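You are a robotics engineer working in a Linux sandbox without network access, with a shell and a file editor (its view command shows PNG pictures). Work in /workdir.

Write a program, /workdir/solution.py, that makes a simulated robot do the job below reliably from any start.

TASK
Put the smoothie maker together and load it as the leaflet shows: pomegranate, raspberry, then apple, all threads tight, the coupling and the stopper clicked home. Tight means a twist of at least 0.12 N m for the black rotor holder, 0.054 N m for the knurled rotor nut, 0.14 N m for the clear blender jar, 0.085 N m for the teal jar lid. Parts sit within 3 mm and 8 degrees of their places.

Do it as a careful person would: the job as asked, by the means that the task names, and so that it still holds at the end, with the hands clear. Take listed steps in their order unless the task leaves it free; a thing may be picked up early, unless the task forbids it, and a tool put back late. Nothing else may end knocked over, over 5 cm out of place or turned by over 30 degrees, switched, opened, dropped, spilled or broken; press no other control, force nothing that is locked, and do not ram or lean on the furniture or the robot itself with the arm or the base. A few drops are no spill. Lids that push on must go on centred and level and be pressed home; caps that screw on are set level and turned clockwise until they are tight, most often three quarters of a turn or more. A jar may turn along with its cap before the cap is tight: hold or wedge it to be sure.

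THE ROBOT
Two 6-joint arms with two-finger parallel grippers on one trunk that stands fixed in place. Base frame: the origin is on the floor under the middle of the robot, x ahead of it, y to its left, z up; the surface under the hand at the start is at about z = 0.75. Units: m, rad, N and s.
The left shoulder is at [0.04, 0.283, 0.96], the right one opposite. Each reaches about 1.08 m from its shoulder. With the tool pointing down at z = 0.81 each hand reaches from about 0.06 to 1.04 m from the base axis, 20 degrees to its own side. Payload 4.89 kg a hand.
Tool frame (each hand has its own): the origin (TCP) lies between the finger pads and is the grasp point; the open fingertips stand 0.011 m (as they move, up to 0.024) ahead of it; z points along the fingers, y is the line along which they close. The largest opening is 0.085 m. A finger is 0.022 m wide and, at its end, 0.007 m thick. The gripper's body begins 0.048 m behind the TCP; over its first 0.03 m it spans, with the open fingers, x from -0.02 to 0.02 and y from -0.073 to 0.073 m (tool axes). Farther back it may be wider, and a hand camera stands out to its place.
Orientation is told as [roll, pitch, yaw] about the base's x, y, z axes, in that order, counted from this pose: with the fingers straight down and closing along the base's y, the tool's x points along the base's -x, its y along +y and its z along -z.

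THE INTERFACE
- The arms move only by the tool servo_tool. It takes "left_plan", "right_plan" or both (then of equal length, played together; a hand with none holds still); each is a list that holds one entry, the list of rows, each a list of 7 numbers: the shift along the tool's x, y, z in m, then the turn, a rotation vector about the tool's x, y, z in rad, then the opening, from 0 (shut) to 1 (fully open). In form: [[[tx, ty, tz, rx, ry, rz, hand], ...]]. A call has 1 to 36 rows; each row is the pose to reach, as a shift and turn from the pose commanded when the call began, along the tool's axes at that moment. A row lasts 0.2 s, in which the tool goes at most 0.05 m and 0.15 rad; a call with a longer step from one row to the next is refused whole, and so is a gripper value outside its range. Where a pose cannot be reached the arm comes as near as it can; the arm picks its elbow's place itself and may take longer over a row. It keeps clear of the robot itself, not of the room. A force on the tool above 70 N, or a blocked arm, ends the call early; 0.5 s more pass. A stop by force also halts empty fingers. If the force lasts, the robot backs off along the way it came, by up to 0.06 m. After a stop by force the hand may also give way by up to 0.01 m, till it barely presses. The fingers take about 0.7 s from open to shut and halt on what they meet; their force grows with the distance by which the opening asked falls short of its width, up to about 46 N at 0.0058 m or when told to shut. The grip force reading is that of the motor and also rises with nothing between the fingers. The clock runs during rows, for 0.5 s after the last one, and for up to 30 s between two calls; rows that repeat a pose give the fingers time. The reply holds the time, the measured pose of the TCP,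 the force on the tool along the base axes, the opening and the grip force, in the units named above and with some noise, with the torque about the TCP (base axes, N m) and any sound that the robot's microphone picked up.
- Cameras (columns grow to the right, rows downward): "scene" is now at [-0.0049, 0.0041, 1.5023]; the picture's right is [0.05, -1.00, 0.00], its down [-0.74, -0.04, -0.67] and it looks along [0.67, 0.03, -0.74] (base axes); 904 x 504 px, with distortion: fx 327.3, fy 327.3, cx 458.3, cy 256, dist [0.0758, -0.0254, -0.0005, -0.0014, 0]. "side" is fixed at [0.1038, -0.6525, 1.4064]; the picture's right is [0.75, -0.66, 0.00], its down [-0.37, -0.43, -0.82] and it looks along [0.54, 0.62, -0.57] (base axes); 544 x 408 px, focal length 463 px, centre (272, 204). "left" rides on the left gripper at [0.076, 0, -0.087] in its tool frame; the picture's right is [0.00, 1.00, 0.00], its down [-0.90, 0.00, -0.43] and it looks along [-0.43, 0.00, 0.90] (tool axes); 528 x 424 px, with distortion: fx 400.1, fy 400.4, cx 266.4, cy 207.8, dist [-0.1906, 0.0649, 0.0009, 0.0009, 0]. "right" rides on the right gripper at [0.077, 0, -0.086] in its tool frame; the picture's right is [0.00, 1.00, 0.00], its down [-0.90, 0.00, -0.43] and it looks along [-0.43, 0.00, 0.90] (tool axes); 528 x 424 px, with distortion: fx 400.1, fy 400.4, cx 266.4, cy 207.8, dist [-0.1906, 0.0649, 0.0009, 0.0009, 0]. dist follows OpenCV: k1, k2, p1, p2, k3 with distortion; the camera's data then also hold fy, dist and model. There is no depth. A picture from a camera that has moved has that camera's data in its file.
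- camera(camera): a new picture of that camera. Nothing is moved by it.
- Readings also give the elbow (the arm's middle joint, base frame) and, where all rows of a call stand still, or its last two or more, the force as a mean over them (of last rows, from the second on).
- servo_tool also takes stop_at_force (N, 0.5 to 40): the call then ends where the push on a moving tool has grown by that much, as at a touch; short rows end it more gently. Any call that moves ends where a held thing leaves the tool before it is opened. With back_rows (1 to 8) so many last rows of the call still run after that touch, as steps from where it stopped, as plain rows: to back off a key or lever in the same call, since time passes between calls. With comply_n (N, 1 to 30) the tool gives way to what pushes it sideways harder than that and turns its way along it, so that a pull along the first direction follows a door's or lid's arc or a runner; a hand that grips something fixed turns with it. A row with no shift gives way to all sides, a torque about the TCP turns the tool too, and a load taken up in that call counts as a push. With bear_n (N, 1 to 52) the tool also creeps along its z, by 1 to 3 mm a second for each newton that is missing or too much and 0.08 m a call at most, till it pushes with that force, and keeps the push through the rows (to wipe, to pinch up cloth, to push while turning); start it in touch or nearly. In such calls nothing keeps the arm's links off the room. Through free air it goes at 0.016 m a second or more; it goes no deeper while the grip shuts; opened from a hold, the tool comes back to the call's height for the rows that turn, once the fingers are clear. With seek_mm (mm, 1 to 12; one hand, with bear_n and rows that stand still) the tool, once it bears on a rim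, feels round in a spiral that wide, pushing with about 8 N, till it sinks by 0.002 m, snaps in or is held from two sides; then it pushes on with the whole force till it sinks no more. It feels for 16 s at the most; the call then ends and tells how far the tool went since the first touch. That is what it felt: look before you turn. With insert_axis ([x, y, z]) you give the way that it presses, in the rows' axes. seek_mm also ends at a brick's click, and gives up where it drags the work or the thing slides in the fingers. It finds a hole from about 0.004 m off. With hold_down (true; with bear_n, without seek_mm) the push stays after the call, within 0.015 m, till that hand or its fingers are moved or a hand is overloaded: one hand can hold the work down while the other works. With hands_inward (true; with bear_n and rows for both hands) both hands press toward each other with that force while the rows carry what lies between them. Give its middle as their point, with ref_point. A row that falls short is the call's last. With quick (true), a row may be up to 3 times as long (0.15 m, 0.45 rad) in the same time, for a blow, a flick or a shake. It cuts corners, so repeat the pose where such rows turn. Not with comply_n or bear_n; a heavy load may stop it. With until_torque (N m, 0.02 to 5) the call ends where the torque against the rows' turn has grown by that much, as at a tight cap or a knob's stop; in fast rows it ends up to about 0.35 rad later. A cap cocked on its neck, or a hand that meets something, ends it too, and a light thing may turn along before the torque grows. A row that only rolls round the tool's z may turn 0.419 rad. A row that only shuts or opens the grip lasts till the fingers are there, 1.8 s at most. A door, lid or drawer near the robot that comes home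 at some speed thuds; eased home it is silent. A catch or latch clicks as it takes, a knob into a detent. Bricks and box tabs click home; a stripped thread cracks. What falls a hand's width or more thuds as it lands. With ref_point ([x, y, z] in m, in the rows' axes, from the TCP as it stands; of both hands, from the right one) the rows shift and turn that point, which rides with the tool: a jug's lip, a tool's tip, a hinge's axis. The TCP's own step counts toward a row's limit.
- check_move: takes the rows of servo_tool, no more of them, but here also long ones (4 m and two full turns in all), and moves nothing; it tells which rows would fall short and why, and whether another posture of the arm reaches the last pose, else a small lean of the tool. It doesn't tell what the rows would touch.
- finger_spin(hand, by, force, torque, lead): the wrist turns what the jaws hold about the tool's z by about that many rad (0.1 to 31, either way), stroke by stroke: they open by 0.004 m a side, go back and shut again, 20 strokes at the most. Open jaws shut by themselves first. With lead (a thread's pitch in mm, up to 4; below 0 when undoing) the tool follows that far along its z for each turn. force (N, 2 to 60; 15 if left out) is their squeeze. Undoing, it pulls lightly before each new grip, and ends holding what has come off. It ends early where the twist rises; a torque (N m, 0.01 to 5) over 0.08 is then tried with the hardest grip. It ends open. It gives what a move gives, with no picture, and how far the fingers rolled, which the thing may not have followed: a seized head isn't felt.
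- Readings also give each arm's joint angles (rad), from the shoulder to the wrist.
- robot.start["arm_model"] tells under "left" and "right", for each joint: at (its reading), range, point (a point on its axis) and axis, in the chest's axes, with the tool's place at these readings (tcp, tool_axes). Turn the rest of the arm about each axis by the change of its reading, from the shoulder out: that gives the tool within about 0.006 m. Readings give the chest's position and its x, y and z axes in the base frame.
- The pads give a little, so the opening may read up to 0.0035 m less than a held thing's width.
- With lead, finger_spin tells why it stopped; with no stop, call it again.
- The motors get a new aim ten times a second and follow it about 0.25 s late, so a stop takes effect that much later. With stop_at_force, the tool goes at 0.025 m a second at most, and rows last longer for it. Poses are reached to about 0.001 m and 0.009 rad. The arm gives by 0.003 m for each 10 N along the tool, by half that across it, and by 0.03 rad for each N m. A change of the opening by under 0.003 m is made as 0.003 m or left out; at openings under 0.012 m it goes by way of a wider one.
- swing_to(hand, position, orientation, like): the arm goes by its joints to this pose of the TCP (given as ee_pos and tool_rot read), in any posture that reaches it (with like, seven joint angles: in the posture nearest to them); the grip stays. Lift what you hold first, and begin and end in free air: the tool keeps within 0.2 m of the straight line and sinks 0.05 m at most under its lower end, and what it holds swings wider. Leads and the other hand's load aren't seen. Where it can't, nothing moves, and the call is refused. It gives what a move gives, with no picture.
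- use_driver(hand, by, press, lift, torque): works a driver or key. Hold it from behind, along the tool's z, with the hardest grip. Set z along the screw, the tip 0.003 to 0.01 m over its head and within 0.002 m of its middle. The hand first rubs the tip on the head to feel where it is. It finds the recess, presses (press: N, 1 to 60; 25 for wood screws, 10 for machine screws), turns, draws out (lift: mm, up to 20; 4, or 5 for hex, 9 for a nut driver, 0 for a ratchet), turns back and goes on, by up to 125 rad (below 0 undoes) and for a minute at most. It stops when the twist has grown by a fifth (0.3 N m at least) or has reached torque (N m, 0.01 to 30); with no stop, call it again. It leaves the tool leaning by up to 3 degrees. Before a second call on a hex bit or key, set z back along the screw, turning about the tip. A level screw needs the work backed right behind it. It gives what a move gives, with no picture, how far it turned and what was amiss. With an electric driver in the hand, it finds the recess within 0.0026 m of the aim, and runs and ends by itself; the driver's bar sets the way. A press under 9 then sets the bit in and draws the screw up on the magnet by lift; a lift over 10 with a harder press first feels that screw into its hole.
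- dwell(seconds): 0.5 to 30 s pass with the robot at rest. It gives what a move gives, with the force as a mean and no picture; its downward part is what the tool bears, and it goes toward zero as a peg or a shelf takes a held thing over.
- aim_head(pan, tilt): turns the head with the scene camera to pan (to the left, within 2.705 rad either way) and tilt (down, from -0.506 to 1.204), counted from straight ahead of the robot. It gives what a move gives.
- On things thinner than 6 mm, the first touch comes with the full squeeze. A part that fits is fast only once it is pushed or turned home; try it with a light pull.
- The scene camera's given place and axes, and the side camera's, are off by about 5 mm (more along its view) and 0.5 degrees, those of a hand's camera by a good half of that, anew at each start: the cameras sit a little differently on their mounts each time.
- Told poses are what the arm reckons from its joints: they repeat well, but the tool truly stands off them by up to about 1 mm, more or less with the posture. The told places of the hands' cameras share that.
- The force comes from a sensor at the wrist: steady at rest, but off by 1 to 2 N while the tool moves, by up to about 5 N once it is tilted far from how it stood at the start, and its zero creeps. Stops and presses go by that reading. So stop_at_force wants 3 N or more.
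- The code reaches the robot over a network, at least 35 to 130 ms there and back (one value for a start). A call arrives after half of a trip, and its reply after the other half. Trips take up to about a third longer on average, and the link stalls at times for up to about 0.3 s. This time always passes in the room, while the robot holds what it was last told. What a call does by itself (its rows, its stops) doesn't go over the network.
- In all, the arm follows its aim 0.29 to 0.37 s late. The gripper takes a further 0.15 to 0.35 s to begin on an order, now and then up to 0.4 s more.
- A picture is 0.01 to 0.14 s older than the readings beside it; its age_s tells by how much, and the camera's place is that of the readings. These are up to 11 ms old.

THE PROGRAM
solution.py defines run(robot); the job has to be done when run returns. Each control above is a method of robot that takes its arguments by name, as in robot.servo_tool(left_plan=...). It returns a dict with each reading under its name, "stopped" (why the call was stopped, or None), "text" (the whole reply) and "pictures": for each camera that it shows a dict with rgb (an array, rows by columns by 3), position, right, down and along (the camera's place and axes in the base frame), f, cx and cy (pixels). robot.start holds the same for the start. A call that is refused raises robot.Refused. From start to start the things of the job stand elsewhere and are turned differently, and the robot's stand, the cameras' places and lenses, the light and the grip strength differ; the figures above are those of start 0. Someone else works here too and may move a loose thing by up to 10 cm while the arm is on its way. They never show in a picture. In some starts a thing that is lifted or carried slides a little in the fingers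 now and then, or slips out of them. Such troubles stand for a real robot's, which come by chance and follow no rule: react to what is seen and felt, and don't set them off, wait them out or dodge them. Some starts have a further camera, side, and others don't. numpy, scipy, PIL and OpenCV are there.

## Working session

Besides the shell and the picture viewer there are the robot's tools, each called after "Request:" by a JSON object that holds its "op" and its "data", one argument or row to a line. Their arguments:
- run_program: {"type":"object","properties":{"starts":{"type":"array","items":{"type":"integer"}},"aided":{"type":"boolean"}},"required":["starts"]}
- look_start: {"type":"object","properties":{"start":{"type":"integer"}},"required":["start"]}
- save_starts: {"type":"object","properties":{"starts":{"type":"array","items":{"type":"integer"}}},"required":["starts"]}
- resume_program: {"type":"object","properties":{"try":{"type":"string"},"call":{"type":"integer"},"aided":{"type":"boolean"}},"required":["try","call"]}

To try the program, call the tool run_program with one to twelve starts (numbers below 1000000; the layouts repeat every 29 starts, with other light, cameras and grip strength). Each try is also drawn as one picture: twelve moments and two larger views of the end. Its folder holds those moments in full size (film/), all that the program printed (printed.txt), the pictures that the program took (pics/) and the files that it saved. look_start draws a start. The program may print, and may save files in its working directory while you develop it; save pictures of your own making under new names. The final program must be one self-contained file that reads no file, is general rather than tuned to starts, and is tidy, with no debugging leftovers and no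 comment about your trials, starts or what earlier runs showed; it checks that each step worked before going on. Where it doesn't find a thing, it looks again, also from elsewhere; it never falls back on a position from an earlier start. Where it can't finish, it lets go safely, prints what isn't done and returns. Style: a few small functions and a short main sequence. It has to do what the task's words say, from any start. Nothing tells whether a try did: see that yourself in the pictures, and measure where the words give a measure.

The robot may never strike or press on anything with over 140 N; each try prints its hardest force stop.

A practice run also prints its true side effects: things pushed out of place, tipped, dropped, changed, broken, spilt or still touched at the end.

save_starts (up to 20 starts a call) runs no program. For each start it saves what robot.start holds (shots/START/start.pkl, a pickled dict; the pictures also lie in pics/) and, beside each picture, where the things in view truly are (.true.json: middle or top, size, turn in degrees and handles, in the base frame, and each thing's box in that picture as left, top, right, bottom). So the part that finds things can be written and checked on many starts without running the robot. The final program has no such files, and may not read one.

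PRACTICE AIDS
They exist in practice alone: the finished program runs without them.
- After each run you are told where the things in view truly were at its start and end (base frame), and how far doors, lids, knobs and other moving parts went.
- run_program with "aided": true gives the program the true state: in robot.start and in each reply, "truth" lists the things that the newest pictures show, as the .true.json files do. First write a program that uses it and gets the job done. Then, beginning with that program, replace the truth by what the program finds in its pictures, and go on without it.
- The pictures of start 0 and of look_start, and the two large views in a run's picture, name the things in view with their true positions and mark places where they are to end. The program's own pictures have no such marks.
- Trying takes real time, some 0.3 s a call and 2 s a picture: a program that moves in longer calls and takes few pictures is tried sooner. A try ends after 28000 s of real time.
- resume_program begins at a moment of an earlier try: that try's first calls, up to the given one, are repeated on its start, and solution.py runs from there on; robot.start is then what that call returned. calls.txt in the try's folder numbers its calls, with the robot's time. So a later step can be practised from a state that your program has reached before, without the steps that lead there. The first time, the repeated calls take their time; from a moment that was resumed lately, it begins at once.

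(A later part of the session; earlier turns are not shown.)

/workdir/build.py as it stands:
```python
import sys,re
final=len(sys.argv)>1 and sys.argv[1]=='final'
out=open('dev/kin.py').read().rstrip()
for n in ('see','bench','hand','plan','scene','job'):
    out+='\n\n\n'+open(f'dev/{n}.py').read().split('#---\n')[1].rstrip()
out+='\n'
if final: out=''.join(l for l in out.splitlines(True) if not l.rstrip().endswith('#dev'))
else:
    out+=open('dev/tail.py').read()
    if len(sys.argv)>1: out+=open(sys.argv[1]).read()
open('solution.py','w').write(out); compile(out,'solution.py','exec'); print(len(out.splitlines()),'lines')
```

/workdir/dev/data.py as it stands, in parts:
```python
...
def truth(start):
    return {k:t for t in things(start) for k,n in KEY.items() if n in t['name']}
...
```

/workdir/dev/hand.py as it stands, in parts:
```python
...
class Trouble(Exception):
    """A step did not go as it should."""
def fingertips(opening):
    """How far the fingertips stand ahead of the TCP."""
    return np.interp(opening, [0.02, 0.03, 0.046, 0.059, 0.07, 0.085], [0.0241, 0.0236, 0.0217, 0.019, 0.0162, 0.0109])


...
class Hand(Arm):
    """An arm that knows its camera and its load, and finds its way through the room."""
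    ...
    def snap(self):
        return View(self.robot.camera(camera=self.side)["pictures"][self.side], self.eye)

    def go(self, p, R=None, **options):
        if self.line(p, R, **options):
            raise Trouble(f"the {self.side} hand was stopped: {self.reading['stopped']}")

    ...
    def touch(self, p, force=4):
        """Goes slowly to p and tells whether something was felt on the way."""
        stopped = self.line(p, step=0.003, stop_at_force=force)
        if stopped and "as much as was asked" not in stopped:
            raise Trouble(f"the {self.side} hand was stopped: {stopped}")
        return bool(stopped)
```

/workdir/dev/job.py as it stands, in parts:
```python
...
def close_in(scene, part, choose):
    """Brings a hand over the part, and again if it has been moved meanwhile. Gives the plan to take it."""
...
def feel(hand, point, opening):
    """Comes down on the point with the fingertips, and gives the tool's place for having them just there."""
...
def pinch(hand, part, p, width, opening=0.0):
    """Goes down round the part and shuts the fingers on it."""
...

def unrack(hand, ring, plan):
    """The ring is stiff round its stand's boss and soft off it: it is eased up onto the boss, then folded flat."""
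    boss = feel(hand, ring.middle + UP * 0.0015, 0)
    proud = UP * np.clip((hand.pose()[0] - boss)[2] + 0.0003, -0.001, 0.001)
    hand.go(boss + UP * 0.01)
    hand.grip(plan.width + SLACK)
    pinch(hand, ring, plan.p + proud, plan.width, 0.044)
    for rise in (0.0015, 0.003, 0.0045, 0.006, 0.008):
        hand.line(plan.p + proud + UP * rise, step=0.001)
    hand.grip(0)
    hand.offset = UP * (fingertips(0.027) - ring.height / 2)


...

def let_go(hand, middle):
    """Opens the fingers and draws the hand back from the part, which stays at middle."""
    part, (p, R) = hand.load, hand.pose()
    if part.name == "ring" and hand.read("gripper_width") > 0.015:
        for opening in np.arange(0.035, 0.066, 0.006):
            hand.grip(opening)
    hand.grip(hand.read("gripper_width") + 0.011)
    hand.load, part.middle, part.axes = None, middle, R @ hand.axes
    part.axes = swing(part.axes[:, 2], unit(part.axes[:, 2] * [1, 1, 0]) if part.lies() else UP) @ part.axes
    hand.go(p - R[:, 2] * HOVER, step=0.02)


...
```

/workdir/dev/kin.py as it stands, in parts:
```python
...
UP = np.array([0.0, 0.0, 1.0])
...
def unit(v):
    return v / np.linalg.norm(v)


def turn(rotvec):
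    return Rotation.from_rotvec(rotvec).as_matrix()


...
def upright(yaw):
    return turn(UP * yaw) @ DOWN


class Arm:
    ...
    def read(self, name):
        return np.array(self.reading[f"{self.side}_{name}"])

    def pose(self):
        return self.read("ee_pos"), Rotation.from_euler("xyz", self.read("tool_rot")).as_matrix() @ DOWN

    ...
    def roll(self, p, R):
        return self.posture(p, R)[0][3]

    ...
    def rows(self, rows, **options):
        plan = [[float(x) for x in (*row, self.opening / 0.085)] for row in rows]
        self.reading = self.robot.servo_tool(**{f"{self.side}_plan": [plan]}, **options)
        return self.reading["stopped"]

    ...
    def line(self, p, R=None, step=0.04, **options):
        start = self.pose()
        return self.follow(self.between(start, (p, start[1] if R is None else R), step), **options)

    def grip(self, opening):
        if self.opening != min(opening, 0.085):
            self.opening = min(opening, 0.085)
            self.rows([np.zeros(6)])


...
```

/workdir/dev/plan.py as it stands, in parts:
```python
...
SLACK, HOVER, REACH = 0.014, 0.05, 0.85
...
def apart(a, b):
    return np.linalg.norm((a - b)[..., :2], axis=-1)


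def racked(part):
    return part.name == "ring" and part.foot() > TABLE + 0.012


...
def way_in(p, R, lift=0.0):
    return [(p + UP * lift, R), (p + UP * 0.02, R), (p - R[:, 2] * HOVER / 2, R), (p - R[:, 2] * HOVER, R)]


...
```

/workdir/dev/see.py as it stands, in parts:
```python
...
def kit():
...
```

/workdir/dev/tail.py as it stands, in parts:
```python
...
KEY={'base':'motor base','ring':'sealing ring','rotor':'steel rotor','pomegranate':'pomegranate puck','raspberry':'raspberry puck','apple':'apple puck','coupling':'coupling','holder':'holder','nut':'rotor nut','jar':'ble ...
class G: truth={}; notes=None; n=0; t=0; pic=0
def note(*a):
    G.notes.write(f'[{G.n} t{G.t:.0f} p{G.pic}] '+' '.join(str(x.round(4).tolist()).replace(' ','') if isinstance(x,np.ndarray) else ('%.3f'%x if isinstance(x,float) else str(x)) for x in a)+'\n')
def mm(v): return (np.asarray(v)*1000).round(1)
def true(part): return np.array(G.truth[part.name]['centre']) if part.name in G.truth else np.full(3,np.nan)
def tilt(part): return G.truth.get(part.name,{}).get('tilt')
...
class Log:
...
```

Request:
{"op": "run_program", "data": {
  "starts": [0,3,7],
  "aided": true
}}

```text
start 0: the program ran to its end; ended at 208 s after 88 calls; force stops 0; side effects: mb seal is still touched; picture: runs/036_start0/film.png
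truly, at the start (base frame, m): white motor base middle [0.796, -0.031, 0.788], turned -14.0 degrees; pink sealing ring middle [0.774, 0.115, 0.768], turned -65.0 degrees; steel rotor middle [0.856, 0.154, 0.771], turned -65.0 degrees; frozen pomegranate puck middle [0.573, -0.286, 0.763], turned -83.0 degrees; frozen raspberry puck middle [0.577, -0.194, 0.763], turned 115.0 degrees; frozen apple puck middle [0.758, -0.325, 0.763], turned -37.0 degrees; orange drive coupling middle [0.603, 0.046, 0.757], turned 169.0 degrees; black rotor holder middle [0.567, -0.056, 0.777], turned -66.0 degrees; knurled rotor nut middle [0.7, -0.033, 0.756], turned 110.0 degrees; clear blender jar middle [0.545, 0.149, 0.779], turned -173.0 degrees; teal jar lid middle [0.661, 0.112, 0.76], turned 171.0 degrees; white stopper middle [0.65, 0.036, 0.759], turned -17.0 degrees; long white plate middle [0.75, -0.23, 0.753], turned -90.0 degrees; red bottle cap middle [0.63, -0.395, 0.758], turned -90.0 degrees; pink bottle cap middle [0.695, -0.395, 0.758], turned -90.0 degrees; pomegranate shot bottle middle [0.77, -0.395, 0.79], turned -90.0 degrees
truly, at the end (base frame, m): white motor base middle [0.796, -0.031, 0.788], turned -14.0 degrees; pink sealing ring middle [0.749, 0.122, 0.791], turned -65.0 degrees; steel rotor middle [0.857, 0.154, 0.771], turned -65.0 degrees; frozen pomegranate puck middle [0.573, -0.286, 0.763], turned -83.0 degrees; frozen raspberry puck middle [0.577, -0.194, 0.763], turned 115.0 degrees; frozen apple puck middle [0.758, -0.325, 0.763], turned -37.0 degrees; orange drive coupling middle [0.603, 0.046, 0.757], turned 169.0 degrees; black rotor holder middle [0.567, -0.056, 0.777], turned -66.0 degrees; knurled rotor nut middle [0.7, -0.033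, 0.756], turned 110.0 degrees; clear blender jar middle [0.545, 0.149, 0.779], turned -173.0 degrees; teal jar lid middle [0.661, 0.112, 0.76], turned 171.0 degrees; white stopper middle [0.65, 0.036, 0.759], turned -17.0 degrees; small drying board middle [0.814, 0.133, 0.76], turned -65.0 degrees; long white plate middle [0.75, -0.23, 0.753], turned -90.0 degrees; smoothie maker leaflet middle [0.995, -0.22, 0.883], turned -91.0 degrees
Trouble: the ring is not in the grip
Not done: coupling, holder, ring, rotor, nut, jar, pomegranate, raspberry, apple, lid, stopper

start 3: the program ran to its end; ended at 209 s after 87 calls; force stops 0; side effects: mb seal is still touched; picture: runs/036_start3/film.png
truly, at the start (base frame, m): white motor base middle [0.767, -0.001, 0.788], turned -91.0 degrees; pink sealing ring middle [0.815, 0.223, 0.768], turned -99.0 degrees; steel rotor middle [0.905, 0.21, 0.771], turned -99.0 degrees; frozen pomegranate puck middle [0.903, -0.233, 0.763], turned 11.0 degrees; frozen raspberry puck middle [0.599, -0.038, 0.763], turned -103.0 degrees; frozen apple puck middle [0.754, -0.153, 0.77], turned -109.0 degrees; orange drive coupling middle [0.735, 0.198, 0.757], turned -37.0 degrees; black rotor holder middle [0.527, 0.159, 0.777], turned -57.0 degrees; knurled rotor nut middle [0.857, 0.135, 0.756], turned 39.0 degrees; clear blender jar middle [0.907, 0.035, 0.779], turned -94.0 degrees; teal jar lid middle [0.643, 0.104, 0.76], turned -128.0 degrees; white stopper middle [0.767, 0.12, 0.759], turned 159.0 degrees; red bottle cap middle [0.68, -0.295, 0.758], turned -90.0 degrees; pink bottle cap middle [0.68, -0.365, 0.758], turned -90.0 degrees; pink bottle cap middle [0.745, -0.295, 0.758], turned -90.0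 degrees; small drying board middle [0.857, 0.217, 0.76], turned -99.0 degrees
truly, at the end (base frame, m): white motor base middle [0.767, -0.001, 0.788], turned -91.0 degrees; pink sealing ring middle [0.79, 0.23, 0.789], turned -91.0 degrees; steel rotor middle [0.91, 0.21, 0.771], turned -97.0 degrees; frozen pomegranate puck middle [0.903, -0.233, 0.763], turned 11.0 degrees; frozen raspberry puck middle [0.599, -0.038, 0.763], turned -103.0 degrees; frozen apple puck middle [0.754, -0.153, 0.77], turned -109.0 degrees; orange drive coupling middle [0.735, 0.198, 0.757], turned -37.0 degrees; black rotor holder middle [0.527, 0.159, 0.777], turned -57.0 degrees; knurled rotor nut middle [0.857, 0.135, 0.756], turned 39.0 degrees; clear blender jar middle [0.907, 0.035, 0.779], turned -94.0 degrees; teal jar lid middle [0.643, 0.104, 0.76], turned -128.0 degrees; white stopper middle [0.767, 0.12, 0.759], turned 159.0 degrees; small drying board middle [0.867, 0.215, 0.76], turned -97.0 degrees; long white plate middle [0.8, -0.13, 0.753], turned -90.0 degrees; smoothie maker leaflet middle [1.065, -0.096, 0.883], turned -91.0 degrees
Trouble: the ring is not in the grip
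Not done: coupling, holder, ring, rotor, nut, jar, pomegranate, raspberry, apple, lid, stopper

start 7: the program ran to its end; ended at 236 s after 107 calls; force stops 0; side effects: mb seal is still touched; picture: runs/036_start7/film.png
truly, at the start (base frame, m): white motor base middle [0.706, 0.107, 0.788], turned 164.0 degrees; pink sealing ring middle [0.93, 0.229, 0.768], turned -100.0 degrees; steel rotor middle [1.02, 0.214, 0.771], turned -100.0 degrees; frozen pomegranate puck middle [0.934, -0.265, 0.763], turned -99.0 degrees; frozen raspberry puck middle [0.962, -0.051, 0.763], turned -126.0 degrees; frozen apple puck middle [0.777, -0.053, 0.763], turned 75.0 degrees; orange drive coupling middle [0.742, 0.013, 0.757], turned -179.0 degrees; black rotor holder middle [0.927, 0.08, 0.777], turned -103.0 degrees; knurled rotor nut middle [0.677, -0.134, 0.756], turned -158.0 degrees; clear blender jar middle [0.817, 0.279, 0.779], turned 156.0 degrees; teal jar lid middle [0.673, -0.039, 0.76], turned -14.0 degrees; white stopper middle [0.863, -0.103, 0.759], turned 69.0 degrees; red bottle cap middle [0.78, -0.345, 0.758], turned -90.0 degrees; pink bottle cap middle [0.78, -0.415, 0.758], turned -90.0 degrees; pink bottle cap middle [0.845, -0.345, 0.758], turned -90.0 degrees; yellow bottle cap middle [0.845, -0.415, 0.758], turned -90.0 degrees
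truly, at the end (base frame, m): white motor base middle [0.706, 0.107, 0.788], turned 164.0 degrees; pink sealing ring middle [0.953, 0.242, 0.794], turned -88.0 degrees; steel rotor middle [1.016, 0.218, 0.771], turned -94.0 degrees; frozen pomegranate puck middle [0.934, -0.265, 0.763], turned -99.0 degrees; frozen raspberry puck middle [0.962, -0.051, 0.763], turned -126.0 degrees; frozen apple puck middle [0.777, -0.053, 0.763], turned 75.0 degrees; orange drive coupling middle [0.742, 0.013, 0.757], turned -179.0 degrees; black rotor holder middle [0.579, 0.02, 0.777], turned -114.0 degrees; knurled rotor nut middle [0.677, -0.134, 0.756], turned -158.0 degrees; clear blender jar middle [0.817, 0.279, 0.779], turned 156.0 degrees; teal jar lid middle [0.673, -0.039, 0.76], turned -14.0 degrees; white stopper middle [0.863, -0.103, 0.759], turned 69.0 degrees; small drying board middle [0.973, 0.224, 0.76], turned -96.0 degrees; smoothie maker leaflet middle [1.162, -0.071, 0.883], turned -92.0 degrees; long white plate middle [0.9, -0.18, 0.753], turned -90.0 degrees
Trouble: the ring is not in the grip
Not done: coupling, holder, ring, rotor, nut, jar, pomegranate, raspberry, apple, lid, stopper
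```

```bash
cd /workdir && tail -8 runs/036_start0/notes.txt | cut -c1-200; tail -20 runs/036_start0/log.txt | cut -c1-200
```

```text
[39 t70 p16] survey base 0.75 e[-0.6,-0.2,0.0] coup 0.62 e[-0.2,0.0,0.0] hold 0.49 e[-2.0,0.8,0.5] ring 0.46 e[0.8,-0.4,0.5] roto 0.38 e[1.2,-0.3,0.0] nut 0.47 e[0.6,-0.7,0.0] jar 0.55 e[0.3,0.2,0.4] 
[61 t156 p22] mounts [-1.0,-0.7,-1.6,1.2,7.7,4.7] [0.1,3.1,-2.3,-7.4,2.7,3.3]
[69 t181 p23] locate ring was 0.46 near 0.60 far 0.60 e[1.1,0.2,0.5] moved [0.3,0.6,0.0] [0.3,0.6,0.0]
[73 t186 p24] hover ring left m 4 tilt 0.000 score 0.62 [0.0,0.3,0.0] e[1.1,0.5,0.5]
[81 t198 p24] gripped ring 0.0588 [0.1,0.4,-0.1]
[83 t201 p24] >> ['stopped in row 2 (left hand): the held thing left the tool; the commanded pose is now the measured one']
69 camera camera=left 
70 servo_  t182.3 n1 g73 L [0.7757,0.1615,0.9027] [-0.002,0.307,1.555] F[2.1,0.2,-0.3] T[-0.04,0.31,-0.11] w0.0732 
71 servo_  t184.1 n5 g73 L [0.7758,0.1144,0.9025] [0.003,-0.004,1.311] F[0.7,0.9,0.3] T[-0.13,0.12,-0.01] w0.0732 
72 servo_  t185.7 n4 g73 L [0.7743,0.1152,0.8357] [0.002,0.005,1.311] F[0.1,0.1,0.1] T[-0.03,0.02,0.0] w0.0732 
73 camera camera=left 
74 servo_  t186.7 n1 g73 L [0.7753,0.1151,0.8359] [-0.005,-0.005,1.311] F[0.2,0.0,0.3] T[0.0,0.03,0.0] w0.0732 
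75 servo_  t188.5 n1 g0 L [0.7752,0.115,0.836] [-0.005,-0.005,1.311] F[0.1,-0.1,0.2] T[0.01,0.01,0.01] w0.0 
76 servo_  t189.6 n2 g0 L [0.7751,0.1151,0.8091] [-0.004,-0.005,1.311] F[1.1,0.4,0.6] T[-0.06,0.17,0.01] w0.0 
77 servo_ stop_at_force=3 t191.8 n7 g0 L [0.7754,0.1151,0.7945] [-0.005,-0.005,1.311] F[0.2,0.5,0.8] T[-0.07,0.04,0.0] w0.0 ["stopped in row 7 (left hand): the force on the tool changed by as much as 
78 servo_  t192.8 n1 g0 L [0.7747,0.1157,0.8042] [-0.005,-0.005,1.311] F[-0.1,0.6,0.6] T[-0.08,-0.01,-0.01] w0.0 
79 servo_  t194.5 n1 g73 L [0.7746,0.1156,0.8039] [-0.004,-0.005,1.311] F[0.0,0.5,0.4] T[-0.06,0.0,-0.02] w0.0727 
80 servo_ stop_at_force=6 t196.5 n6 g73 L [0.7754,0.1156,0.7862] [-0.004,-0.005,1.311] F[-0.2,0.4,0.5] T[-0.06,-0.02,-0.01] w0.0727 
81 servo_  t198.1 n1 g44 L [0.7752,0.1156,0.7864] [-0.004,-0.005,1.311] F[-0.2,0.5,0.9] T[-0.09,-0.04,-0.01] w0.0588 
82 servo_  t199.2 n2 g44 L [0.7752,0.1149,0.7876] [-0.004,-0.005,1.311] F[-0.3,1.0,-0.1] T[-0.15,-0.05,-0.01] w0.0571 
83 servo_  t200.9 n2 g44 L [0.7757,0.1147,0.7925] [-0.005,-0.005,1.311] F[0.1,0.5,0.5] T[-0.09,0.01,-0.02] w0.0437 ['stopped in row 2 (left hand): the held thing left the tool; the commanded pose is n
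84 servo_  t202.1 n2 g44 L [0.7758,0.1157,0.7909] [-0.007,-0.005,1.311] F[0.6,0.0,0.2] T[0.0,0.1,0.0] w0.0437 
85 servo_  t203.2 n2 g44 L [0.7749,0.1152,0.7923] [-0.007,-0.005,1.311] F[0.8,0.1,0.2] T[-0.02,0.1,-0.01] w0.0437 
86 servo_  t204.6 n3 g44 L [0.7747,0.1143,0.7954] [-0.007,-0.005,1.311] F[0.5,0.7,0.0] T[-0.08,0.09,-0.01] w0.0437 
87 servo_  t206.2 n1 g0 L [0.7748,0.1142,0.7954] [-0.007,-0.005,1.311] F[0.5,0.7,0.0] T[-0.1,0.08,-0.02] w0.0065 
88 servo_  t207.5 n3 g0 L [0.7748,0.1149,0.8146] [-0.007,-0.005,1.311] F[0.4,0.6,-0.7] T[-0.08,0.06,-0.03] w0.0065 
```

```bash
cd /workdir && python3 - <<'EOF'
s=open('dev/job.py').read()
a=s.index('def unrack'); b=s.index('def let_go')
s=s[:a]+'''def unrack(hand, ring):
    """The ring is stiff round its stand's boss and soft off it: it is eased up onto the boss, then folded flat."""
    feel(hand, ring.middle + UP * 0.0015, 0)
    boss = np.append(ring.middle[:2], hand.pose()[0][2] - fingertips(0))
    low, high = boss + UP * (fingertips(2 * ring.radius) - 0.0036), boss + UP * (fingertips(0.044) + 0.0012)
    hand.go(high + UP * 0.012)
    hand.grip(2 * ring.radius + SLACK)
    pinch(hand, ring, low, 2 * ring.radius, 0.044)
    for share in (0.2, 0.4, 0.6, 0.8, 1.0, 1.0):
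        hand.line(low + (high - low) * share, step=0.001)
    note("unrack", mm(boss - ring.middle), mm(hand.pose()[0] - high), hand.read("gripper_width"))  #dev
    hand.grip(0)
    hand.offset = UP * (fingertips(0.027) - ring.height / 2)


def take(scene, part, choose, lift=0.02):
    plan = close_in(scene, part, choose)
    hand = plan.hand
    hand.go(*way_in(plan.p, plan.R)[-1])
    if racked(part):
        unrack(hand, part)
    else:
        pinch(hand, part, plan.p, plan.width)
        hand.offset = plan.R.T @ (part.middle - plan.p + UP * (plan.p - hand.pose()[0])[2])
    least, most = (0.004, 0.031) if racked(part) else (plan.width - 0.005, plan.width + 0.003)
    hand.load, hand.axes, part.middle = part, plan.R.T @ part.axes, None
    hand.go(hand.pose()[0] + UP * lift, step=0.008)
    note("lifted", part.name, hand.read("gripper_width"))  #dev
    if not least < hand.read("gripper_width") < most:
        raise Trouble(f"the {part.name} is not in the grip")
    return plan


'''+s[b:]
open('dev/job.py','w').write(s)
EOF
python3 build.py
```

```text
1035 lines
```

Request:
{"op": "run_program", "data": {
  "starts": [0,3,7],
  "aided": true
}}

```text
start 0: the program ran to its end; ended at 440 s after 211 calls; force stops 0; side effects: none; picture: runs/037_start0/film.png
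truly, at the start (base frame, m): white motor base middle [0.796, -0.031, 0.788], turned -14.0 degrees; pink sealing ring middle [0.774, 0.115, 0.768], turned -65.0 degrees; steel rotor middle [0.856, 0.154, 0.771], turned -65.0 degrees; frozen pomegranate puck middle [0.573, -0.286, 0.763], turned -83.0 degrees; frozen raspberry puck middle [0.577, -0.194, 0.763], turned 115.0 degrees; frozen apple puck middle [0.758, -0.325, 0.763], turned -37.0 degrees; orange drive coupling middle [0.603, 0.046, 0.757], turned 169.0 degrees; black rotor holder middle [0.567, -0.056, 0.777], turned -66.0 degrees; knurled rotor nut middle [0.7, -0.033, 0.756], turned 110.0 degrees; clear blender jar middle [0.545, 0.149, 0.779], turned -173.0 degrees; teal jar lid middle [0.661, 0.112, 0.76], turned 171.0 degrees; white stopper middle [0.65, 0.036, 0.759], turned -17.0 degrees; long white plate middle [0.75, -0.23, 0.753], turned -90.0 degrees; red bottle cap middle [0.63, -0.395, 0.758], turned -90.0 degrees; pink bottle cap middle [0.695, -0.395, 0.758], turned -90.0 degrees; pomegranate shot bottle middle [0.77, -0.395, 0.79], turned -90.0 degrees
truly, at the end (base frame, m): white motor base middle [0.796, -0.031, 0.788], turned -15.0 degrees; pink sealing ring middle [0.499, 0.04, 0.779], turned -120.0 degrees; steel rotor middle [0.659, -0.1, 0.755], turned -80.0 degrees; frozen pomegranate puck middle [0.573, -0.286, 0.763], turned -83.0 degrees; frozen raspberry puck middle [0.577, -0.194, 0.763], turned 115.0 degrees; frozen apple puck middle [0.758, -0.325, 0.763], turned -37.0 degrees; orange drive coupling middle [0.796, -0.031, 0.823], turned -160.0 degrees; black rotor holder middle [0.796, -0.031, 0.844], turned 168.0 degrees; knurled rotor nut middle [0.7, -0.033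, 0.756], turned 110.0 degrees; clear blender jar middle [0.54, 0.139, 0.811], turned -8.0 degrees; teal jar lid middle [0.661, 0.112, 0.76], turned 171.0 degrees; white stopper middle [0.65, 0.036, 0.759], turned -17.0 degrees; small drying board middle [0.812, 0.134, 0.76], turned -65.0 degrees; long white plate middle [0.75, -0.23, 0.753], turned -90.0 degrees
Trouble: the ring is not where it was
Not done: ring, rotor, nut, jar, pomegranate, raspberry, apple, lid, stopper

start 3: the program ran to its end; ended at 470 s after 220 calls; force stops 0; side effects: none; picture: runs/037_start3/film.png
truly, at the start (base frame, m): white motor base middle [0.767, -0.001, 0.788], turned -91.0 degrees; pink sealing ring middle [0.815, 0.223, 0.768], turned -99.0 degrees; steel rotor middle [0.905, 0.21, 0.771], turned -99.0 degrees; frozen pomegranate puck middle [0.903, -0.233, 0.763], turned 11.0 degrees; frozen raspberry puck middle [0.599, -0.038, 0.763], turned -103.0 degrees; frozen apple puck middle [0.754, -0.153, 0.77], turned -109.0 degrees; orange drive coupling middle [0.735, 0.198, 0.757], turned -37.0 degrees; black rotor holder middle [0.527, 0.159, 0.777], turned -57.0 degrees; knurled rotor nut middle [0.857, 0.135, 0.756], turned 39.0 degrees; clear blender jar middle [0.907, 0.035, 0.779], turned -94.0 degrees; teal jar lid middle [0.643, 0.104, 0.76], turned -128.0 degrees; white stopper middle [0.767, 0.12, 0.759], turned 159.0 degrees; red bottle cap middle [0.68, -0.295, 0.758], turned -90.0 degrees; pink bottle cap middle [0.68, -0.365, 0.758], turned -90.0 degrees; pink bottle cap middle [0.745, -0.295, 0.758], turned -90.0 degrees; small drying board middle [0.857, 0.217, 0.76], turned -99.0 degrees
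truly, at the end (base frame, m): white motor base middle [0.767, -0.001, 0.788], turned -91.0 degrees; pink sealing ring middle [0.703, 0.285, 0.78], turned -105.0 degrees; steel rotor middle [0.893, 0.22, 0.771], turned -95.0 degrees; frozen pomegranate puck middle [0.903, -0.233, 0.763], turned 11.0 degrees; frozen raspberry puck middle [0.599, -0.038, 0.763], turned -103.0 degrees; frozen apple puck middle [0.62, -0.221, 0.763], turned -109.0 degrees; orange drive coupling middle [0.767, -0.001, 0.823], turned 75.0 degrees; black rotor holder middle [0.767, -0.001, 0.844], turned 175.0 degrees; knurled rotor nut middle [0.857, 0.135, 0.756], turned 39.0 degrees; clear blender jar middle [0.601, 0.24, 0.811], turned 146.0 degrees; teal jar lid middle [0.643, 0.104, 0.76], turned -128.0 degrees; white stopper middle [0.767, 0.12, 0.759], turned 159.0 degrees; small drying board middle [0.847, 0.224, 0.76], turned -95.0 degrees; long white plate middle [0.8, -0.13, 0.753], turned -90.0 degrees
Trouble: the ring is not where it was
Not done: ring, rotor, nut, jar, pomegranate, raspberry, apple, lid, stopper

start 7: the program ran to its end; ended at 356 s after 157 calls; force stops 0; side effects: none; picture: runs/037_start7/film.png
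truly, at the start (base frame, m): white motor base middle [0.706, 0.107, 0.788], turned 164.0 degrees; pink sealing ring middle [0.93, 0.229, 0.768], turned -100.0 degrees; steel rotor middle [1.02, 0.214, 0.771], turned -100.0 degrees; frozen pomegranate puck middle [0.934, -0.265, 0.763], turned -99.0 degrees; frozen raspberry puck middle [0.962, -0.051, 0.763], turned -126.0 degrees; frozen apple puck middle [0.777, -0.053, 0.763], turned 75.0 degrees; orange drive coupling middle [0.742, 0.013, 0.757], turned -179.0 degrees; black rotor holder middle [0.927, 0.08, 0.777], turned -103.0 degrees; knurled rotor nut middle [0.677, -0.134, 0.756], turned -158.0 degrees; clear blender jar middle [0.817, 0.279, 0.779], turned 156.0 degrees; teal jar lid middle [0.673, -0.039, 0.76], turned -14.0 degrees; white stopper middle [0.863, -0.103, 0.759], turned 69.0 degrees; red bottle cap middle [0.78, -0.345, 0.758], turned -90.0 degrees; pink bottle cap middle [0.78, -0.415, 0.758], turned -90.0 degrees; pink bottle cap middle [0.845, -0.345, 0.758], turned -90.0 degrees; yellow bottle cap middle [0.845, -0.415, 0.758], turned -90.0 degrees
truly, at the end (base frame, m): white motor base middle [0.706, 0.107, 0.788], turned 164.0 degrees; pink sealing ring middle [0.582, 0.201, 0.752], turned -103.0 degrees; steel rotor middle [1.016, 0.212, 0.763], turned -97.0 degrees; frozen pomegranate puck middle [0.934, -0.265, 0.763], turned -99.0 degrees; frozen raspberry puck middle [0.701, -0.22, 0.763], turned -173.0 degrees; frozen apple puck middle [0.777, -0.053, 0.763], turned 75.0 degrees; orange drive coupling middle [0.742, 0.013, 0.757], turned -179.0 degrees; black rotor holder middle [0.58, 0.02, 0.777], turned -118.0 degrees; knurled rotor nut middle [0.677, -0.134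, 0.756], turned -158.0 degrees; clear blender jar middle [0.82, 0.239, 0.811], turned 170.0 degrees; teal jar lid middle [0.673, -0.039, 0.76], turned -14.0 degrees; white stopper middle [0.863, -0.103, 0.759], turned 69.0 degrees; small drying board middle [0.983, 0.231, 0.76], turned -99.0 degrees
Trouble: no way to take the rotor
Not done: coupling, holder, ring, rotor, nut, jar, pomegranate, raspberry, apple, lid, stopper
```

```bash
cd /workdir; for s in 0 3 7; do echo == $s; tail -n +3 runs/037_start$s/notes.txt | grep -v "locate" | cut -c1-170; done
```

```text
== 0
[73 t186 p24] hover ring left m 4 tilt 0.000 score 0.62 [0.0,-0.3,0.0] e[1.1,-0.1,0.5]
[81 t199 p24] gripped ring 0.0588 [0.7,-0.0,0.3]
[84 t203 p24] >> ['stopped in row 2 (left hand): the held thing left the tool; the commanded pose is now the measured one']
[87 t207 p24] unrack [0.0,0.0,1.7] [-0.1,0.4,0.4] 0.0449
[89 t210 p24] lifted ring 0.0053
[93 t217 p24] put ring [0.1,0.2,5.0]
[104 t233 p26] hover rotor left m 4 tilt 0.000 score 0.51 [0.6,0.3,0.0] e[0.8,0.4,0.0]
[107 t240 p26] gripped rotor 0.0264 [-0.4,-0.1,-0.3]
[108 t242 p26] lifted rotor 0.0264
[112 t249 p26] put rotor [-0.1,0.1,-0.3]
[123 t270 p28] hover jar left m 4 tilt 0.600 score 0.39 [-2.1,-0.3,0.0] e[-1.2,-0.1,0.4]
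[126 t278 p28] gripped jar 0.0581 [-0.2,0.0,0.9]
[127 t279 p28] lifted jar 0.0581
[131 t289 p28] put jar [0.1,-0.0,-0.4]
[143 t316 p30] hover coupling right m 4 tilt 0.000 score 0.75 [0.6,0.3,0.0] e[-1.4,0.0,0.0]
[146 t322 p30] gripped coupling 0.0173 [-0.0,0.4,0.2]
[147 t324 p30] lifted coupling 0.0173
[151 t329 p31] held coupling score 0.17 [0.7,0.2,-0.0] true [1.4,0.7,-0.3] tilt 1 w 0.0173
[155 t335 p31] set coupling True foot 0.0734 [0.4,0.7] [1.1,1.0,-0.3]
[156 t344 p31] >> ['the right tool went since the first touch: [0.0008, 0.0008, -0.0065]', 'heard: snap', 'stopped in row 4 (right hand): it sank and bears again, or is h
[156 t344 p31] seek foot 0.0666 [1.3,1.7] ['the right tool went since the first touch: [0.0008, 0.0008, -0.0065]', 'heard: snap', 'stopped in row 4 (right hand): it sank 
[162 t355 p31] probe coupling 0.0004 0.0000 [-8.1,-3.1,45.2] 
[163 t356 p31] DONE coupling
[172 t369 p33] hover holder right m 4 tilt 0.000 score 0.51 [0.3,-0.9,0.0] e[-0.9,-0.7,0.5]
[175 t376 p33] gripped holder 0.0583 [-0.4,0.2,-0.6]
[176 t378 p33] lifted holder 0.0583
[180 t383 p34] held holder score 0.33 [1.9,1.4,0.0] true [0.3,0.4,0.0] tilt 0 w 0.0583
[184 t389 p34] set holder True foot 0.0800 [0.1,-0.2] [0.7,0.1,1.1]
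[185 t394 p34] >> ['the right tool went since the first touch: [0.0021, 0.0013, -0.009]', 'stopped in row 4 (right hand): it sank and bears again, or is held from two sid
[185 t394 p34] seek foot 0.0711 [2.4,1.2] ['the right tool went since the first touch: [0.0021, 0.0013, -0.009]', 'stopped in row 4 (right hand): it sank and bears again,
[187 t406 p34]   tighten -0.110 -0.417 0.849 [0.2,-0.9,1.1]
[188 t407 p34]   tighten 0.140 -0.428 0.849 [0.0,-0.7,4.2]
[189 t408 p34]   tighten 0.140 -0.457 0.849 [0.2,-0.8,3.6]
[190 t409 p34]   tighten 0.160 -0.478 0.849 [-0.2,-1.1,5.6]
[191 t410 p34]   tighten 0.150 -0.499 0.849 [-0.5,-0.6,6.1]
[192 t411 p34]   tighten 0.170 -0.530 0.849 [0.0,-0.8,4.1]
[193 t412 p34]   tighten 0.200 -0.550 0.849 [-0.6,-0.9,5.9]
[194 t413 p34]   tighten 0.200 -0.579 0.849 [-0.2,-0.8,5.8]
[195 t414 p34]   tighten 0.210 -0.599 0.849 [-0.3,-0.9,5.7]
[196 t415 p34]   tighten 0.200 -0.628 0.849 [0.2,-0.8,4.0]
[197 t416 p34]   tighten 0.220 -0.653 0.849 [-0.1,-0.7,5.5]
[198 t417 p34]   tighten 0.230 -0.677 0.849 [-0.2,-0.5,6.1]
[199 t418 p34]   tighten 0.210 -0.701 0.849 [0.3,-0.2,4.0]
[200 t419 p34]   tighten 0.700 -0.712 0.849 [-0.1,-0.9,5.5]
[206 t430 p34] probe holder 0.0003 0.0003 [-0.3,-0.6,5.8] 
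[207 t431 p34] DONE holder
== 3
[72 t188 p24] hover ring left m 4 tilt 0.000 score 0.61 [-0.6,-1.2,0.0] e[-1.8,-0.7,0.5]
[80 t201 p24] gripped ring 0.0583 [-0.2,-0.7,0.1]
[83 t205 p24] >> ['stopped in row 2 (left hand): the held thing left the tool; the commanded pose is now the measured one']
[86 t208 p24] unrack [0.0,0.0,0.3] [0.3,-0.0,-0.3] 0.0432
[88 t211 p24] lifted ring 0.0047
[92 t217 p24] put ring [0.4,-0.0,10.3]
[104 t243 p26] hover apple right m 4 tilt 0.000 score 0.61 [-0.6,-1.2,0.0] e[0.2,0.2,0.0]
[107 t250 p26] gripped apple 0.0464 [0.4,-0.1,0.2]
[108 t252 p26] lifted apple 0.0464
[112 t258 p26] put apple [0.1,0.4,-0.0]
[123 t280 p28] hover jar right m 3 tilt 0.580 score 0.10 [-0.9,5.7,0.0] e[0.7,6.9,0.4]
[132 t298 p30] hover jar right m 3 tilt 0.580 score 0.13 [0.0,6.0,0.0] e[1.3,7.3,0.4]
[135 t306 p30] gripped jar 0.0587 [0.2,-0.1,0.4]
[136 t307 p30] lifted jar 0.0587
[140 t317 p30] put jar [0.4,-0.4,-0.5]
[153 t348 p32] hover coupling left m 4 tilt 0.000 score 0.87 [-1.2,-0.6,0.0] e[-1.8,-0.9,0.0]
[156 t355 p32] gripped coupling 0.0169 [0.4,0.1,0.0]
[157 t356 p32] lifted coupling 0.0169
[161 t364 p33] held coupling score 0.27 [1.7,0.2,0.0] true [0.5,-0.5,-0.3] tilt 0 w 0.0169
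[165 t370 p33] set coupling True foot 0.0726 [0.7,-0.2] [1.1,-0.5,-0.5]
[166 t379 p33] >> ['the left tool went since the first touch: [0.0005, -0.0003, -0.0066]', 'heard: snap', 'stopped in row 4 (left hand): it sank and bears again, or is he
[166 t379 p33] seek foot 0.0656 [1.0,-0.5] ['the left tool went since the first touch: [0.0005, -0.0003, -0.0066]', 'heard: snap', 'stopped in row 4 (left hand): it sank 
[172 t390 p33] probe coupling -0.0011 -0.0013 [-11.8,5.9,45.8] 
[173 t391 p33] DONE coupling
[182 t404 p35] hover holder left m 4 tilt 0.000 score 0.74 [0.3,-0.3,0.0] e[-1.5,-0.6,0.5]
[185 t411 p35] gripped holder 0.0587 [-0.6,0.3,0.6]
[186 t413 p35] lifted holder 0.0587
[190 t418 p36] held holder score 0.43 [1.0,-3.8,-0.0] true [0.2,0.2,-1.0] tilt 1 w 0.0587
[194 t425 p36] set holder True foot 0.0683 [0.6,-0.7] [0.0,-2.7,1.1]
[196 t439 p36]   tighten -0.100 -0.256 0.849 [0.0,-0.3,0.4]
[197 t440 p36]   tighten 0.150 -0.267 0.849 [-0.6,-0.4,3.7]
[198 t441 p36]   tighten 0.140 -0.293 0.849 [-0.6,-0.4,5.9]
[199 t442 p36]   tighten 0.140 -0.316 0.849 [-0.6,-0.5,4.5]
[200 t443 p36]   tighten 0.160 -0.340 0.849 [-0.9,0.0,5.9]
[201 t444 p36]   tighten 0.170 -0.370 0.849 [-0.8,0.2,6.1]
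[202 t445 p36]   tighten 0.200 -0.392 0.849 [-0.2,-0.6,3.7]
[203 t446 p36]   tighten 0.210 -0.418 0.849 [-0.2,-0.3,5.6]
[204 t447 p36]   tighten 0.210 -0.439 0.849 [-0.2,0.3,5.8]
[205 t448 p36]   tighten 0.180 -0.467 0.849 [-0.5,-0.5,4.6]
[206 t449 p36]   tighten 0.200 -0.492 0.849 [-0.1,-0.3,3.9]
[207 t450 p36]   tighten 0.190 -0.520 0.849 [-1.0,0.2,5.6]
[208 t450 p36]   tighten 0.220 -0.539 0.849 [-0.6,-0.3,5.6]
[209 t452 p36]   tighten 0.670 -0.555 0.849 [-0.8,0.0,5.9]
[215 t463 p36] probe holder -0.0007 -0.0008 [-0.7,-0.2,5.4] 
[216 t464 p36] DONE holder
== 7
[73 t185 p24] hover holder left m 4 tilt 0.180 score 0.71 [0.6,0.3,0.0] e[1.3,1.4,0.5]
[76 t192 p24] gripped holder 0.0587 [0.2,-0.3,0.5]
[77 t194 p24] lifted holder 0.0587
[81 t201 p24] put holder [0.6,-0.0,0.3]
[92 t217 p26] hover ring left m 4 tilt 0.000 score 0.55 [-0.3,0.0,0.0] e[0.5,1.0,0.5]
[100 t229 p26] gripped ring 0.058 [0.5,-0.7,0.1]
[102 t233 p26] >> ['stopped in row 3 (left hand): the held thing left the tool; the commanded pose is now the measured one']
[106 t237 p26] unrack [0.0,0.0,1.4] [-0.6,0.8,-1.2] 0.0445
[108 t240 p26] lifted ring 0.0065
[112 t248 p26] put ring [0.5,-0.0,4.7]
[125 t283 p28] hover raspberry right m 4 tilt 0.330 score 0.76 [-0.6,-1.2,0.0] e[-1.0,-2.3,0.0]
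[128 t290 p28] gripped raspberry 0.046 [-0.1,-0.2,0.2]
[129 t291 p28] lifted raspberry 0.046
[133 t298 p28] put raspberry [0.0,-0.1,0.4]
[147 t334 p30] hover jar left m 4 tilt 0.580 score 0.45 [1.2,-0.3,0.0] e[2.2,0.2,0.4]
[150 t341 p30] gripped jar 0.0587 [-0.1,0.3,0.9]
[151 t342 p30] lifted jar 0.0587
[155 t353 p30] put jar [-0.2,0.2,-0.2]
```

```bash
cd /workdir && sed -n 77,90p runs/037_start0/log.txt | cut -c1-160; sed -n 10,30p runs/035_start0/log.txt | grep -v camera | cut -c1-160; cat > dev/x1.py <<'EOF'

def run(robot):
    robot=Log(robot); K=kit(); part=K['ring']; rotor=K['rotor']
    h=Hand(robot,'left'); h.opening=0.044
    def film(tag):
        v=h.snap()
        print(tag,'tips',round(h.pose()[0][2]-fingertips(h.read('gripper_width')),4),'w',h.read('gripper_width'),h.read('finger_force'),h.read('ft_force'),'ring',true(part),tilt(part),G.truth['ring']['size'],'rotor',true(rotor),h.pose()[0].round(4))
    film('now')
    for w in (0.038,0.032,0.026,0.02,0): h.grip(w); film('shut')
    h.line(h.pose()[0]+UP*0.02,step=0.008); film('up')
EOF
python3 build.py dev/x1.py
```

```text
77 servo_ stop_at_force=3 t192.4 n7 g0 L [0.7753,0.1156,0.7943] [0.002,0.005,1.306] F[0.2,0.0,1.2] T[0.04,0.07,0.02] w0.0 ["stopped in row 7 (left hand): the fo
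78 servo_  t193.4 n1 g0 L [0.7749,0.1148,0.8054] [0.002,0.005,1.306] F[0.7,0.3,-0.6] T[-0.05,0.11,-0.02] w0.0 
79 servo_  t195.1 n1 g73 L [0.7748,0.1151,0.8054] [0.002,0.005,1.306] F[0.4,0.1,-0.6] T[-0.03,0.06,-0.01] w0.0727 
80 servo_ stop_at_force=6 t197.3 n7 g73 L [0.7757,0.1152,0.7856] [0.002,0.005,1.306] F[0.9,0.7,0.3] T[-0.11,0.14,0.0] w0.0727 
81 servo_  t198.8 n1 g44 L [0.7758,0.1152,0.7859] [0.002,0.005,1.306] F[1.2,0.4,0.6] T[-0.08,0.12,0.0] w0.0588 
82 servo_  t200.0 n2 g44 L [0.7746,0.115,0.7867] [0.002,0.005,1.306] F[0.9,1.1,-0.4] T[-0.16,0.13,0.0] w0.0588 
83 servo_  t201.4 n3 g44 L [0.7745,0.116,0.7886] [0.002,0.005,1.306] F[0.8,1.3,0.2] T[-0.19,0.11,-0.01] w0.0545 
84 servo_  t203.2 n2 g44 L [0.776,0.1147,0.7925] [0.0,0.002,1.311] F[1.3,0.5,0.6] T[-0.03,0.16,0.0] w0.0415 ['stopped in row 2 (left hand): the held thing left 
85 servo_  t204.4 n2 g44 L [0.7751,0.1153,0.7921] [0.0,0.002,1.311] F[0.9,-0.9,2.1] T[0.0,0.1,0.01] w0.0449 
86 servo_  t205.6 n2 g44 L [0.775,0.1153,0.7921] [0.0,0.002,1.311] F[0.5,0.0,0.4] T[0.02,0.06,-0.01] w0.0449 
87 servo_  t206.7 n2 g44 L [0.775,0.1156,0.7937] [0.0,0.002,1.311] F[0.7,0.2,0.1] T[-0.06,0.08,0.0] w0.0449 
88 servo_  t208.3 n1 g0 L [0.7748,0.1151,0.7949] [0.0,0.004,1.311] F[-0.3,0.7,2.0] T[-0.1,0.06,-0.01] w0.0053 
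89 servo_  t209.6 n3 g0 L [0.7756,0.1154,0.8142] [0.0,0.002,1.311] F[0.5,0.3,-0.1] T[-0.04,0.07,-0.02] w0.0053 
90 servo_  t210.6 n1 g0 L [0.7745,0.1149,0.8388] [0.0,0.002,1.311] F[1.1,0.2,-0.7] T[-0.02,0.16,-0.02] w0.0053 
10 servo_  t14.3 n1 g0 L [0.7742,0.1142,0.8109] [0.002,0.007,0.445] F[1.3,-0.1,-0.1] T[0.01,0.18,-0.01] w0.0 
11 servo_  t16.1 n1 g70 L [0.7739,0.1148,0.8107] [0.004,0.007,0.445] F[0.8,0.5,-0.3] T[-0.07,0.12,-0.01] w0.0701 
12 servo_  t17.3 n2 g70 L [0.7747,0.1148,0.7855] [0.0,0.0,0.445] F[0.9,0.3,0.0] T[-0.05,0.12,0.01] w0.0703 
13 servo_  t18.2 n1 g70 L [0.7737,0.1149,0.7854] [0.0,-0.002,0.445] F[0.4,0.2,-0.2] T[-0.03,0.08,0.0] w0.0703 
14 servo_  t19.8 n1 g44 L [0.7737,0.1148,0.7857] [0.0,-0.002,0.445] F[0.7,0.0,0.6] T[-0.05,0.09,0.0] w0.0588 
16 servo_  t21.0 n2 g44 L [0.7736,0.1147,0.7868] [0.0,-0.002,0.445] F[0.4,0.5,0.0] T[-0.07,0.06,0.0] w0.0588 
18 servo_  t22.3 n2 g44 L [0.7739,0.1156,0.7886] [-0.002,-0.002,0.445] F[0.2,0.0,-0.8] T[-0.01,0.03,0.0] w0.0535 
20 servo_  t23.8 n2 g44 L [0.7738,0.1147,0.7914] [-0.002,-0.002,0.438] F[0.9,1.1,2.2] T[-0.04,0.21,-0.05] w0.0425 ['stopped in row 2 (left hand): the held thing
22 servo_  t25.6 n1 g44 L [0.7738,0.1147,0.7915] [-0.002,-0.002,0.44] F[1.3,0.4,-0.2] T[-0.05,0.2,-0.01] w0.0451 
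24 servo_  t27.0 n3 g44 L [0.7738,0.1154,0.7939] [-0.001,-0.002,0.449] F[0.7,0.2,-0.2] T[-0.03,0.1,-0.01] w0.0451 
26 servo_  t30.1 n1 g0 L [0.7738,0.1151,0.7944] [-0.001,0.0,0.447] F[0.6,0.8,2.5] T[-0.11,0.12,0.0] w0.0271 
28 servo_  t32.0 n5 g0 L [0.7742,0.115,0.8148] [-0.001,0.0,0.447] F[1.0,0.5,-0.6] T[-0.07,0.16,-0.02] w0.0271 
1045 lines
```

Request:
{"op": "resume_program", "data": {
  "try": "037_start0",
  "call": 87,
  "aided": true
}}

```text
start 0: the program ran to its end; ended at 215 s after 13 calls; force stops 0; side effects: mb seal is still touched; picture: runs/038_start0/film.png
truly, at the start (base frame, m): white motor base middle [0.796, -0.031, 0.788], turned -14.0 degrees; pink sealing ring middle [0.774, 0.115, 0.768], turned -65.0 degrees; steel rotor middle [0.856, 0.154, 0.771], turned -65.0 degrees; frozen pomegranate puck middle [0.573, -0.286, 0.763], turned -83.0 degrees; frozen raspberry puck middle [0.577, -0.194, 0.763], turned 115.0 degrees; frozen apple puck middle [0.758, -0.325, 0.763], turned -37.0 degrees; orange drive coupling middle [0.603, 0.046, 0.757], turned 169.0 degrees; black rotor holder middle [0.567, -0.056, 0.777], turned -66.0 degrees; knurled rotor nut middle [0.7, -0.033, 0.756], turned 110.0 degrees; clear blender jar middle [0.545, 0.149, 0.779], turned -173.0 degrees; teal jar lid middle [0.661, 0.112, 0.76], turned 171.0 degrees; white stopper middle [0.65, 0.036, 0.759], turned -17.0 degrees; long white plate middle [0.75, -0.23, 0.753], turned -90.0 degrees; red bottle cap middle [0.63, -0.395, 0.758], turned -90.0 degrees; pink bottle cap middle [0.695, -0.395, 0.758], turned -90.0 degrees; pomegranate shot bottle middle [0.77, -0.395, 0.79], turned -90.0 degrees
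truly, at the end (base frame, m): white motor base middle [0.796, -0.031, 0.788], turned -14.0 degrees; pink sealing ring middle [0.775, 0.115, 0.818], turned -103.0 degrees; steel rotor middle [0.854, 0.154, 0.771], turned -65.0 degrees; frozen pomegranate puck middle [0.573, -0.286, 0.763], turned -83.0 degrees; frozen raspberry puck middle [0.577, -0.194, 0.763], turned 115.0 degrees; frozen apple puck middle [0.758, -0.325, 0.763], turned -37.0 degrees; orange drive coupling middle [0.603, 0.046, 0.757], turned 169.0 degrees; black rotor holder middle [0.567, -0.056, 0.777], turned -66.0 degrees; knurled rotor nut middle [0.7, -0.033, 0.756], turned 110.0 degrees; clear blender jar middle [0.545, 0.149, 0.779], turned -173.0 degrees; teal jar lid middle [0.661, 0.112, 0.76], turned 171.0 degrees; white stopper middle [0.65, 0.036, 0.759], turned -17.0 degrees; small drying board middle [0.809, 0.135, 0.76], turned -66.0 degrees; long white plate middle [0.75, -0.23, 0.753], turned -90.0 degrees; smoothie maker leaflet middle [0.995, -0.22, 0.883], turned -91.0 degrees
now tips 0.772 w 0.0449 0.1 [0.7 0.2 0.1] ring [0.779 0.114 0.795] 127 [0.059, 0.059, 0.005] rotor [0.854 0.155 0.771] [0.775  0.1152 0.7938]
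shut tips 0.7711 w 0.0377 0.1 [0.5 0.2 0.3] ring [0.776 0.114 0.795] 126 [0.059, 0.059, 0.005] rotor [0.852 0.155 0.771] [0.775  0.1152 0.7938]
shut tips 0.7704 w 0.0317 0.0 [0.3 0.8 0. ] ring [0.766 0.117 0.799] 99 [0.059, 0.059, 0.005] rotor [0.852 0.155 0.771] [0.775  0.1152 0.7938]
shut tips 0.7704 w 0.0259 0.0 [0.3 0.7 1.3] ring [0.775 0.115 0.798] 112 [0.059, 0.059, 0.005] rotor [0.854 0.154 0.771] [0.7749 0.1152 0.7942]
shut tips 0.7704 w 0.0199 0.1 [0.  0.5 1.3] ring [0.767 0.117 0.799] 90 [0.059, 0.059, 0.005] rotor [0.854 0.154 0.771] [0.775  0.1152 0.7945]
shut tips 0.7704 w 0.0053 43.7 [0.4 1.  3. ] ring [0.774 0.115 0.799] 89 [0.059, 0.059, 0.005] rotor [0.854 0.154 0.771] [0.7751 0.1151 0.7945]
up tips 0.7899 w 0.0048 43.5 [0.3 0.1 0. ] ring [0.775 0.115 0.818] 89 [0.059, 0.059, 0.005] rotor [0.854 0.154 0.771] [0.7758 0.1153 0.814 ]
```

```bash
cd /workdir && cat > dev/x1.py <<'EOF'

def run(robot):
    robot=Log(robot); K=kit(); part=K['ring']; board=K['board']; rotor=K['rotor']
    for t in robot.start['truth']:
        for k,n in KEY.items():
            if n in t['name']: G.truth[k]=t
    c=true(part); h=Hand(robot,'left' if c[1]>0 else 'right'); rng=np.random.default_rng(int(c[0]*1000))
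    def to(p,R): h.line(np.array(p),R,step=0.02); h.line(np.array(p),R,step=0.01)
    def boss():
        b=G.truth['board']; y=np.radians(b['yaw']+90); return np.array(b['centre'])*[1,1,0]+turn(UP*y)@rel+UP*0.768
    def att(yaw): return min((upright(yaw+k*np.pi) for k in (0,1)),key=lambda R:abs(h.roll(c,R)))
    to([*c[:2],0.92],upright(0)); h.snap(); c=true(part)
    b=G.truth['board']; rel=turn(-UP*np.radians(b['yaw']+90))@((c-b['centre'])*[1,1,0])
    R=upright(0); h.grip(0); to([*c[:2],0.805],R); h.touch(np.array([*c[:2],0.785]),3); dz=h.pose()[0][2]-0.0241-0.7701; to([*c[:2],0.82],R)
    for k,(tips,up,opt) in enumerate(EXP):
        dy=rng.uniform(-0.8,0.8); R=att(np.radians(G.truth['board']['yaw']+90)+dy); e=rng.normal(0,0.0008,2); b0=boss(); r0=true(rotor)
        to([*c[:2],0.82],R); h.grip(0.072); to([*(c[:2]+e),tips+dz+0.019],R); h.grip(0); w0=h.read('gripper_width')
        st=h.rows([[0,0,-up,0,0,0]]*3,**opt); h.snap(); t=true(part)
        print(tips,up,'yaw %.2f'%dy,mm(e),'w',w0,h.read('gripper_width'),'stop' if st else '','ring in hand',mm(R.T@(t-h.pose()[0])),tilt(part),'board',mm(boss()-b0)[:2],'rotor',mm(true(rotor)-r0),flush=True)
        if t[2]>0.785 and tilt(part)<20:
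            off=t-h.pose()[0]; to(boss()-off+UP*0.012,R); h.touch(boss()-off+UP*0.002,3)
            for x in np.arange(0.035,0.07,0.006): h.grip(x)
        else: h.grip(0.07)
        to([*c[:2],0.86],R); h.snap()
        for _ in range(2):
            t=true(part)
            if apart(t,boss())<0.003 and t[2]<0.7695 and min(tilt(part),180-tilt(part))<3: break
            d=unit((t-boss())*[1,1,0]); R=att(np.arctan2(d[1],d[0])+np.pi/2); h.grip(0.02); q=t+d*0.0264
            to([*q[:2],0.815],R); h.touch(np.array([*q[:2],t[2]+0.018]),3); h.line(h.pose()[0]+UP*0.0007); h.grip(0); to([*q[:2],0.83],R); h.snap()
            off=true(part)-h.pose()[0]
            if true(part)[2]>0.79: to(boss()-off+UP*0.012,R); h.touch(boss()-off+UP*0.001,3)
            h.grip(0.014); to([*c[:2],0.86],R); h.snap()
        c=true(part)
        if apart(c,boss())>0.003 or c[2]>0.7695: print('reset failed',mm(c-boss()),tilt(part)); break
EXP=[(0.767,0.045,{})]*6
EOF
python3 build.py dev/x1.py
```

```text
1070 lines
```

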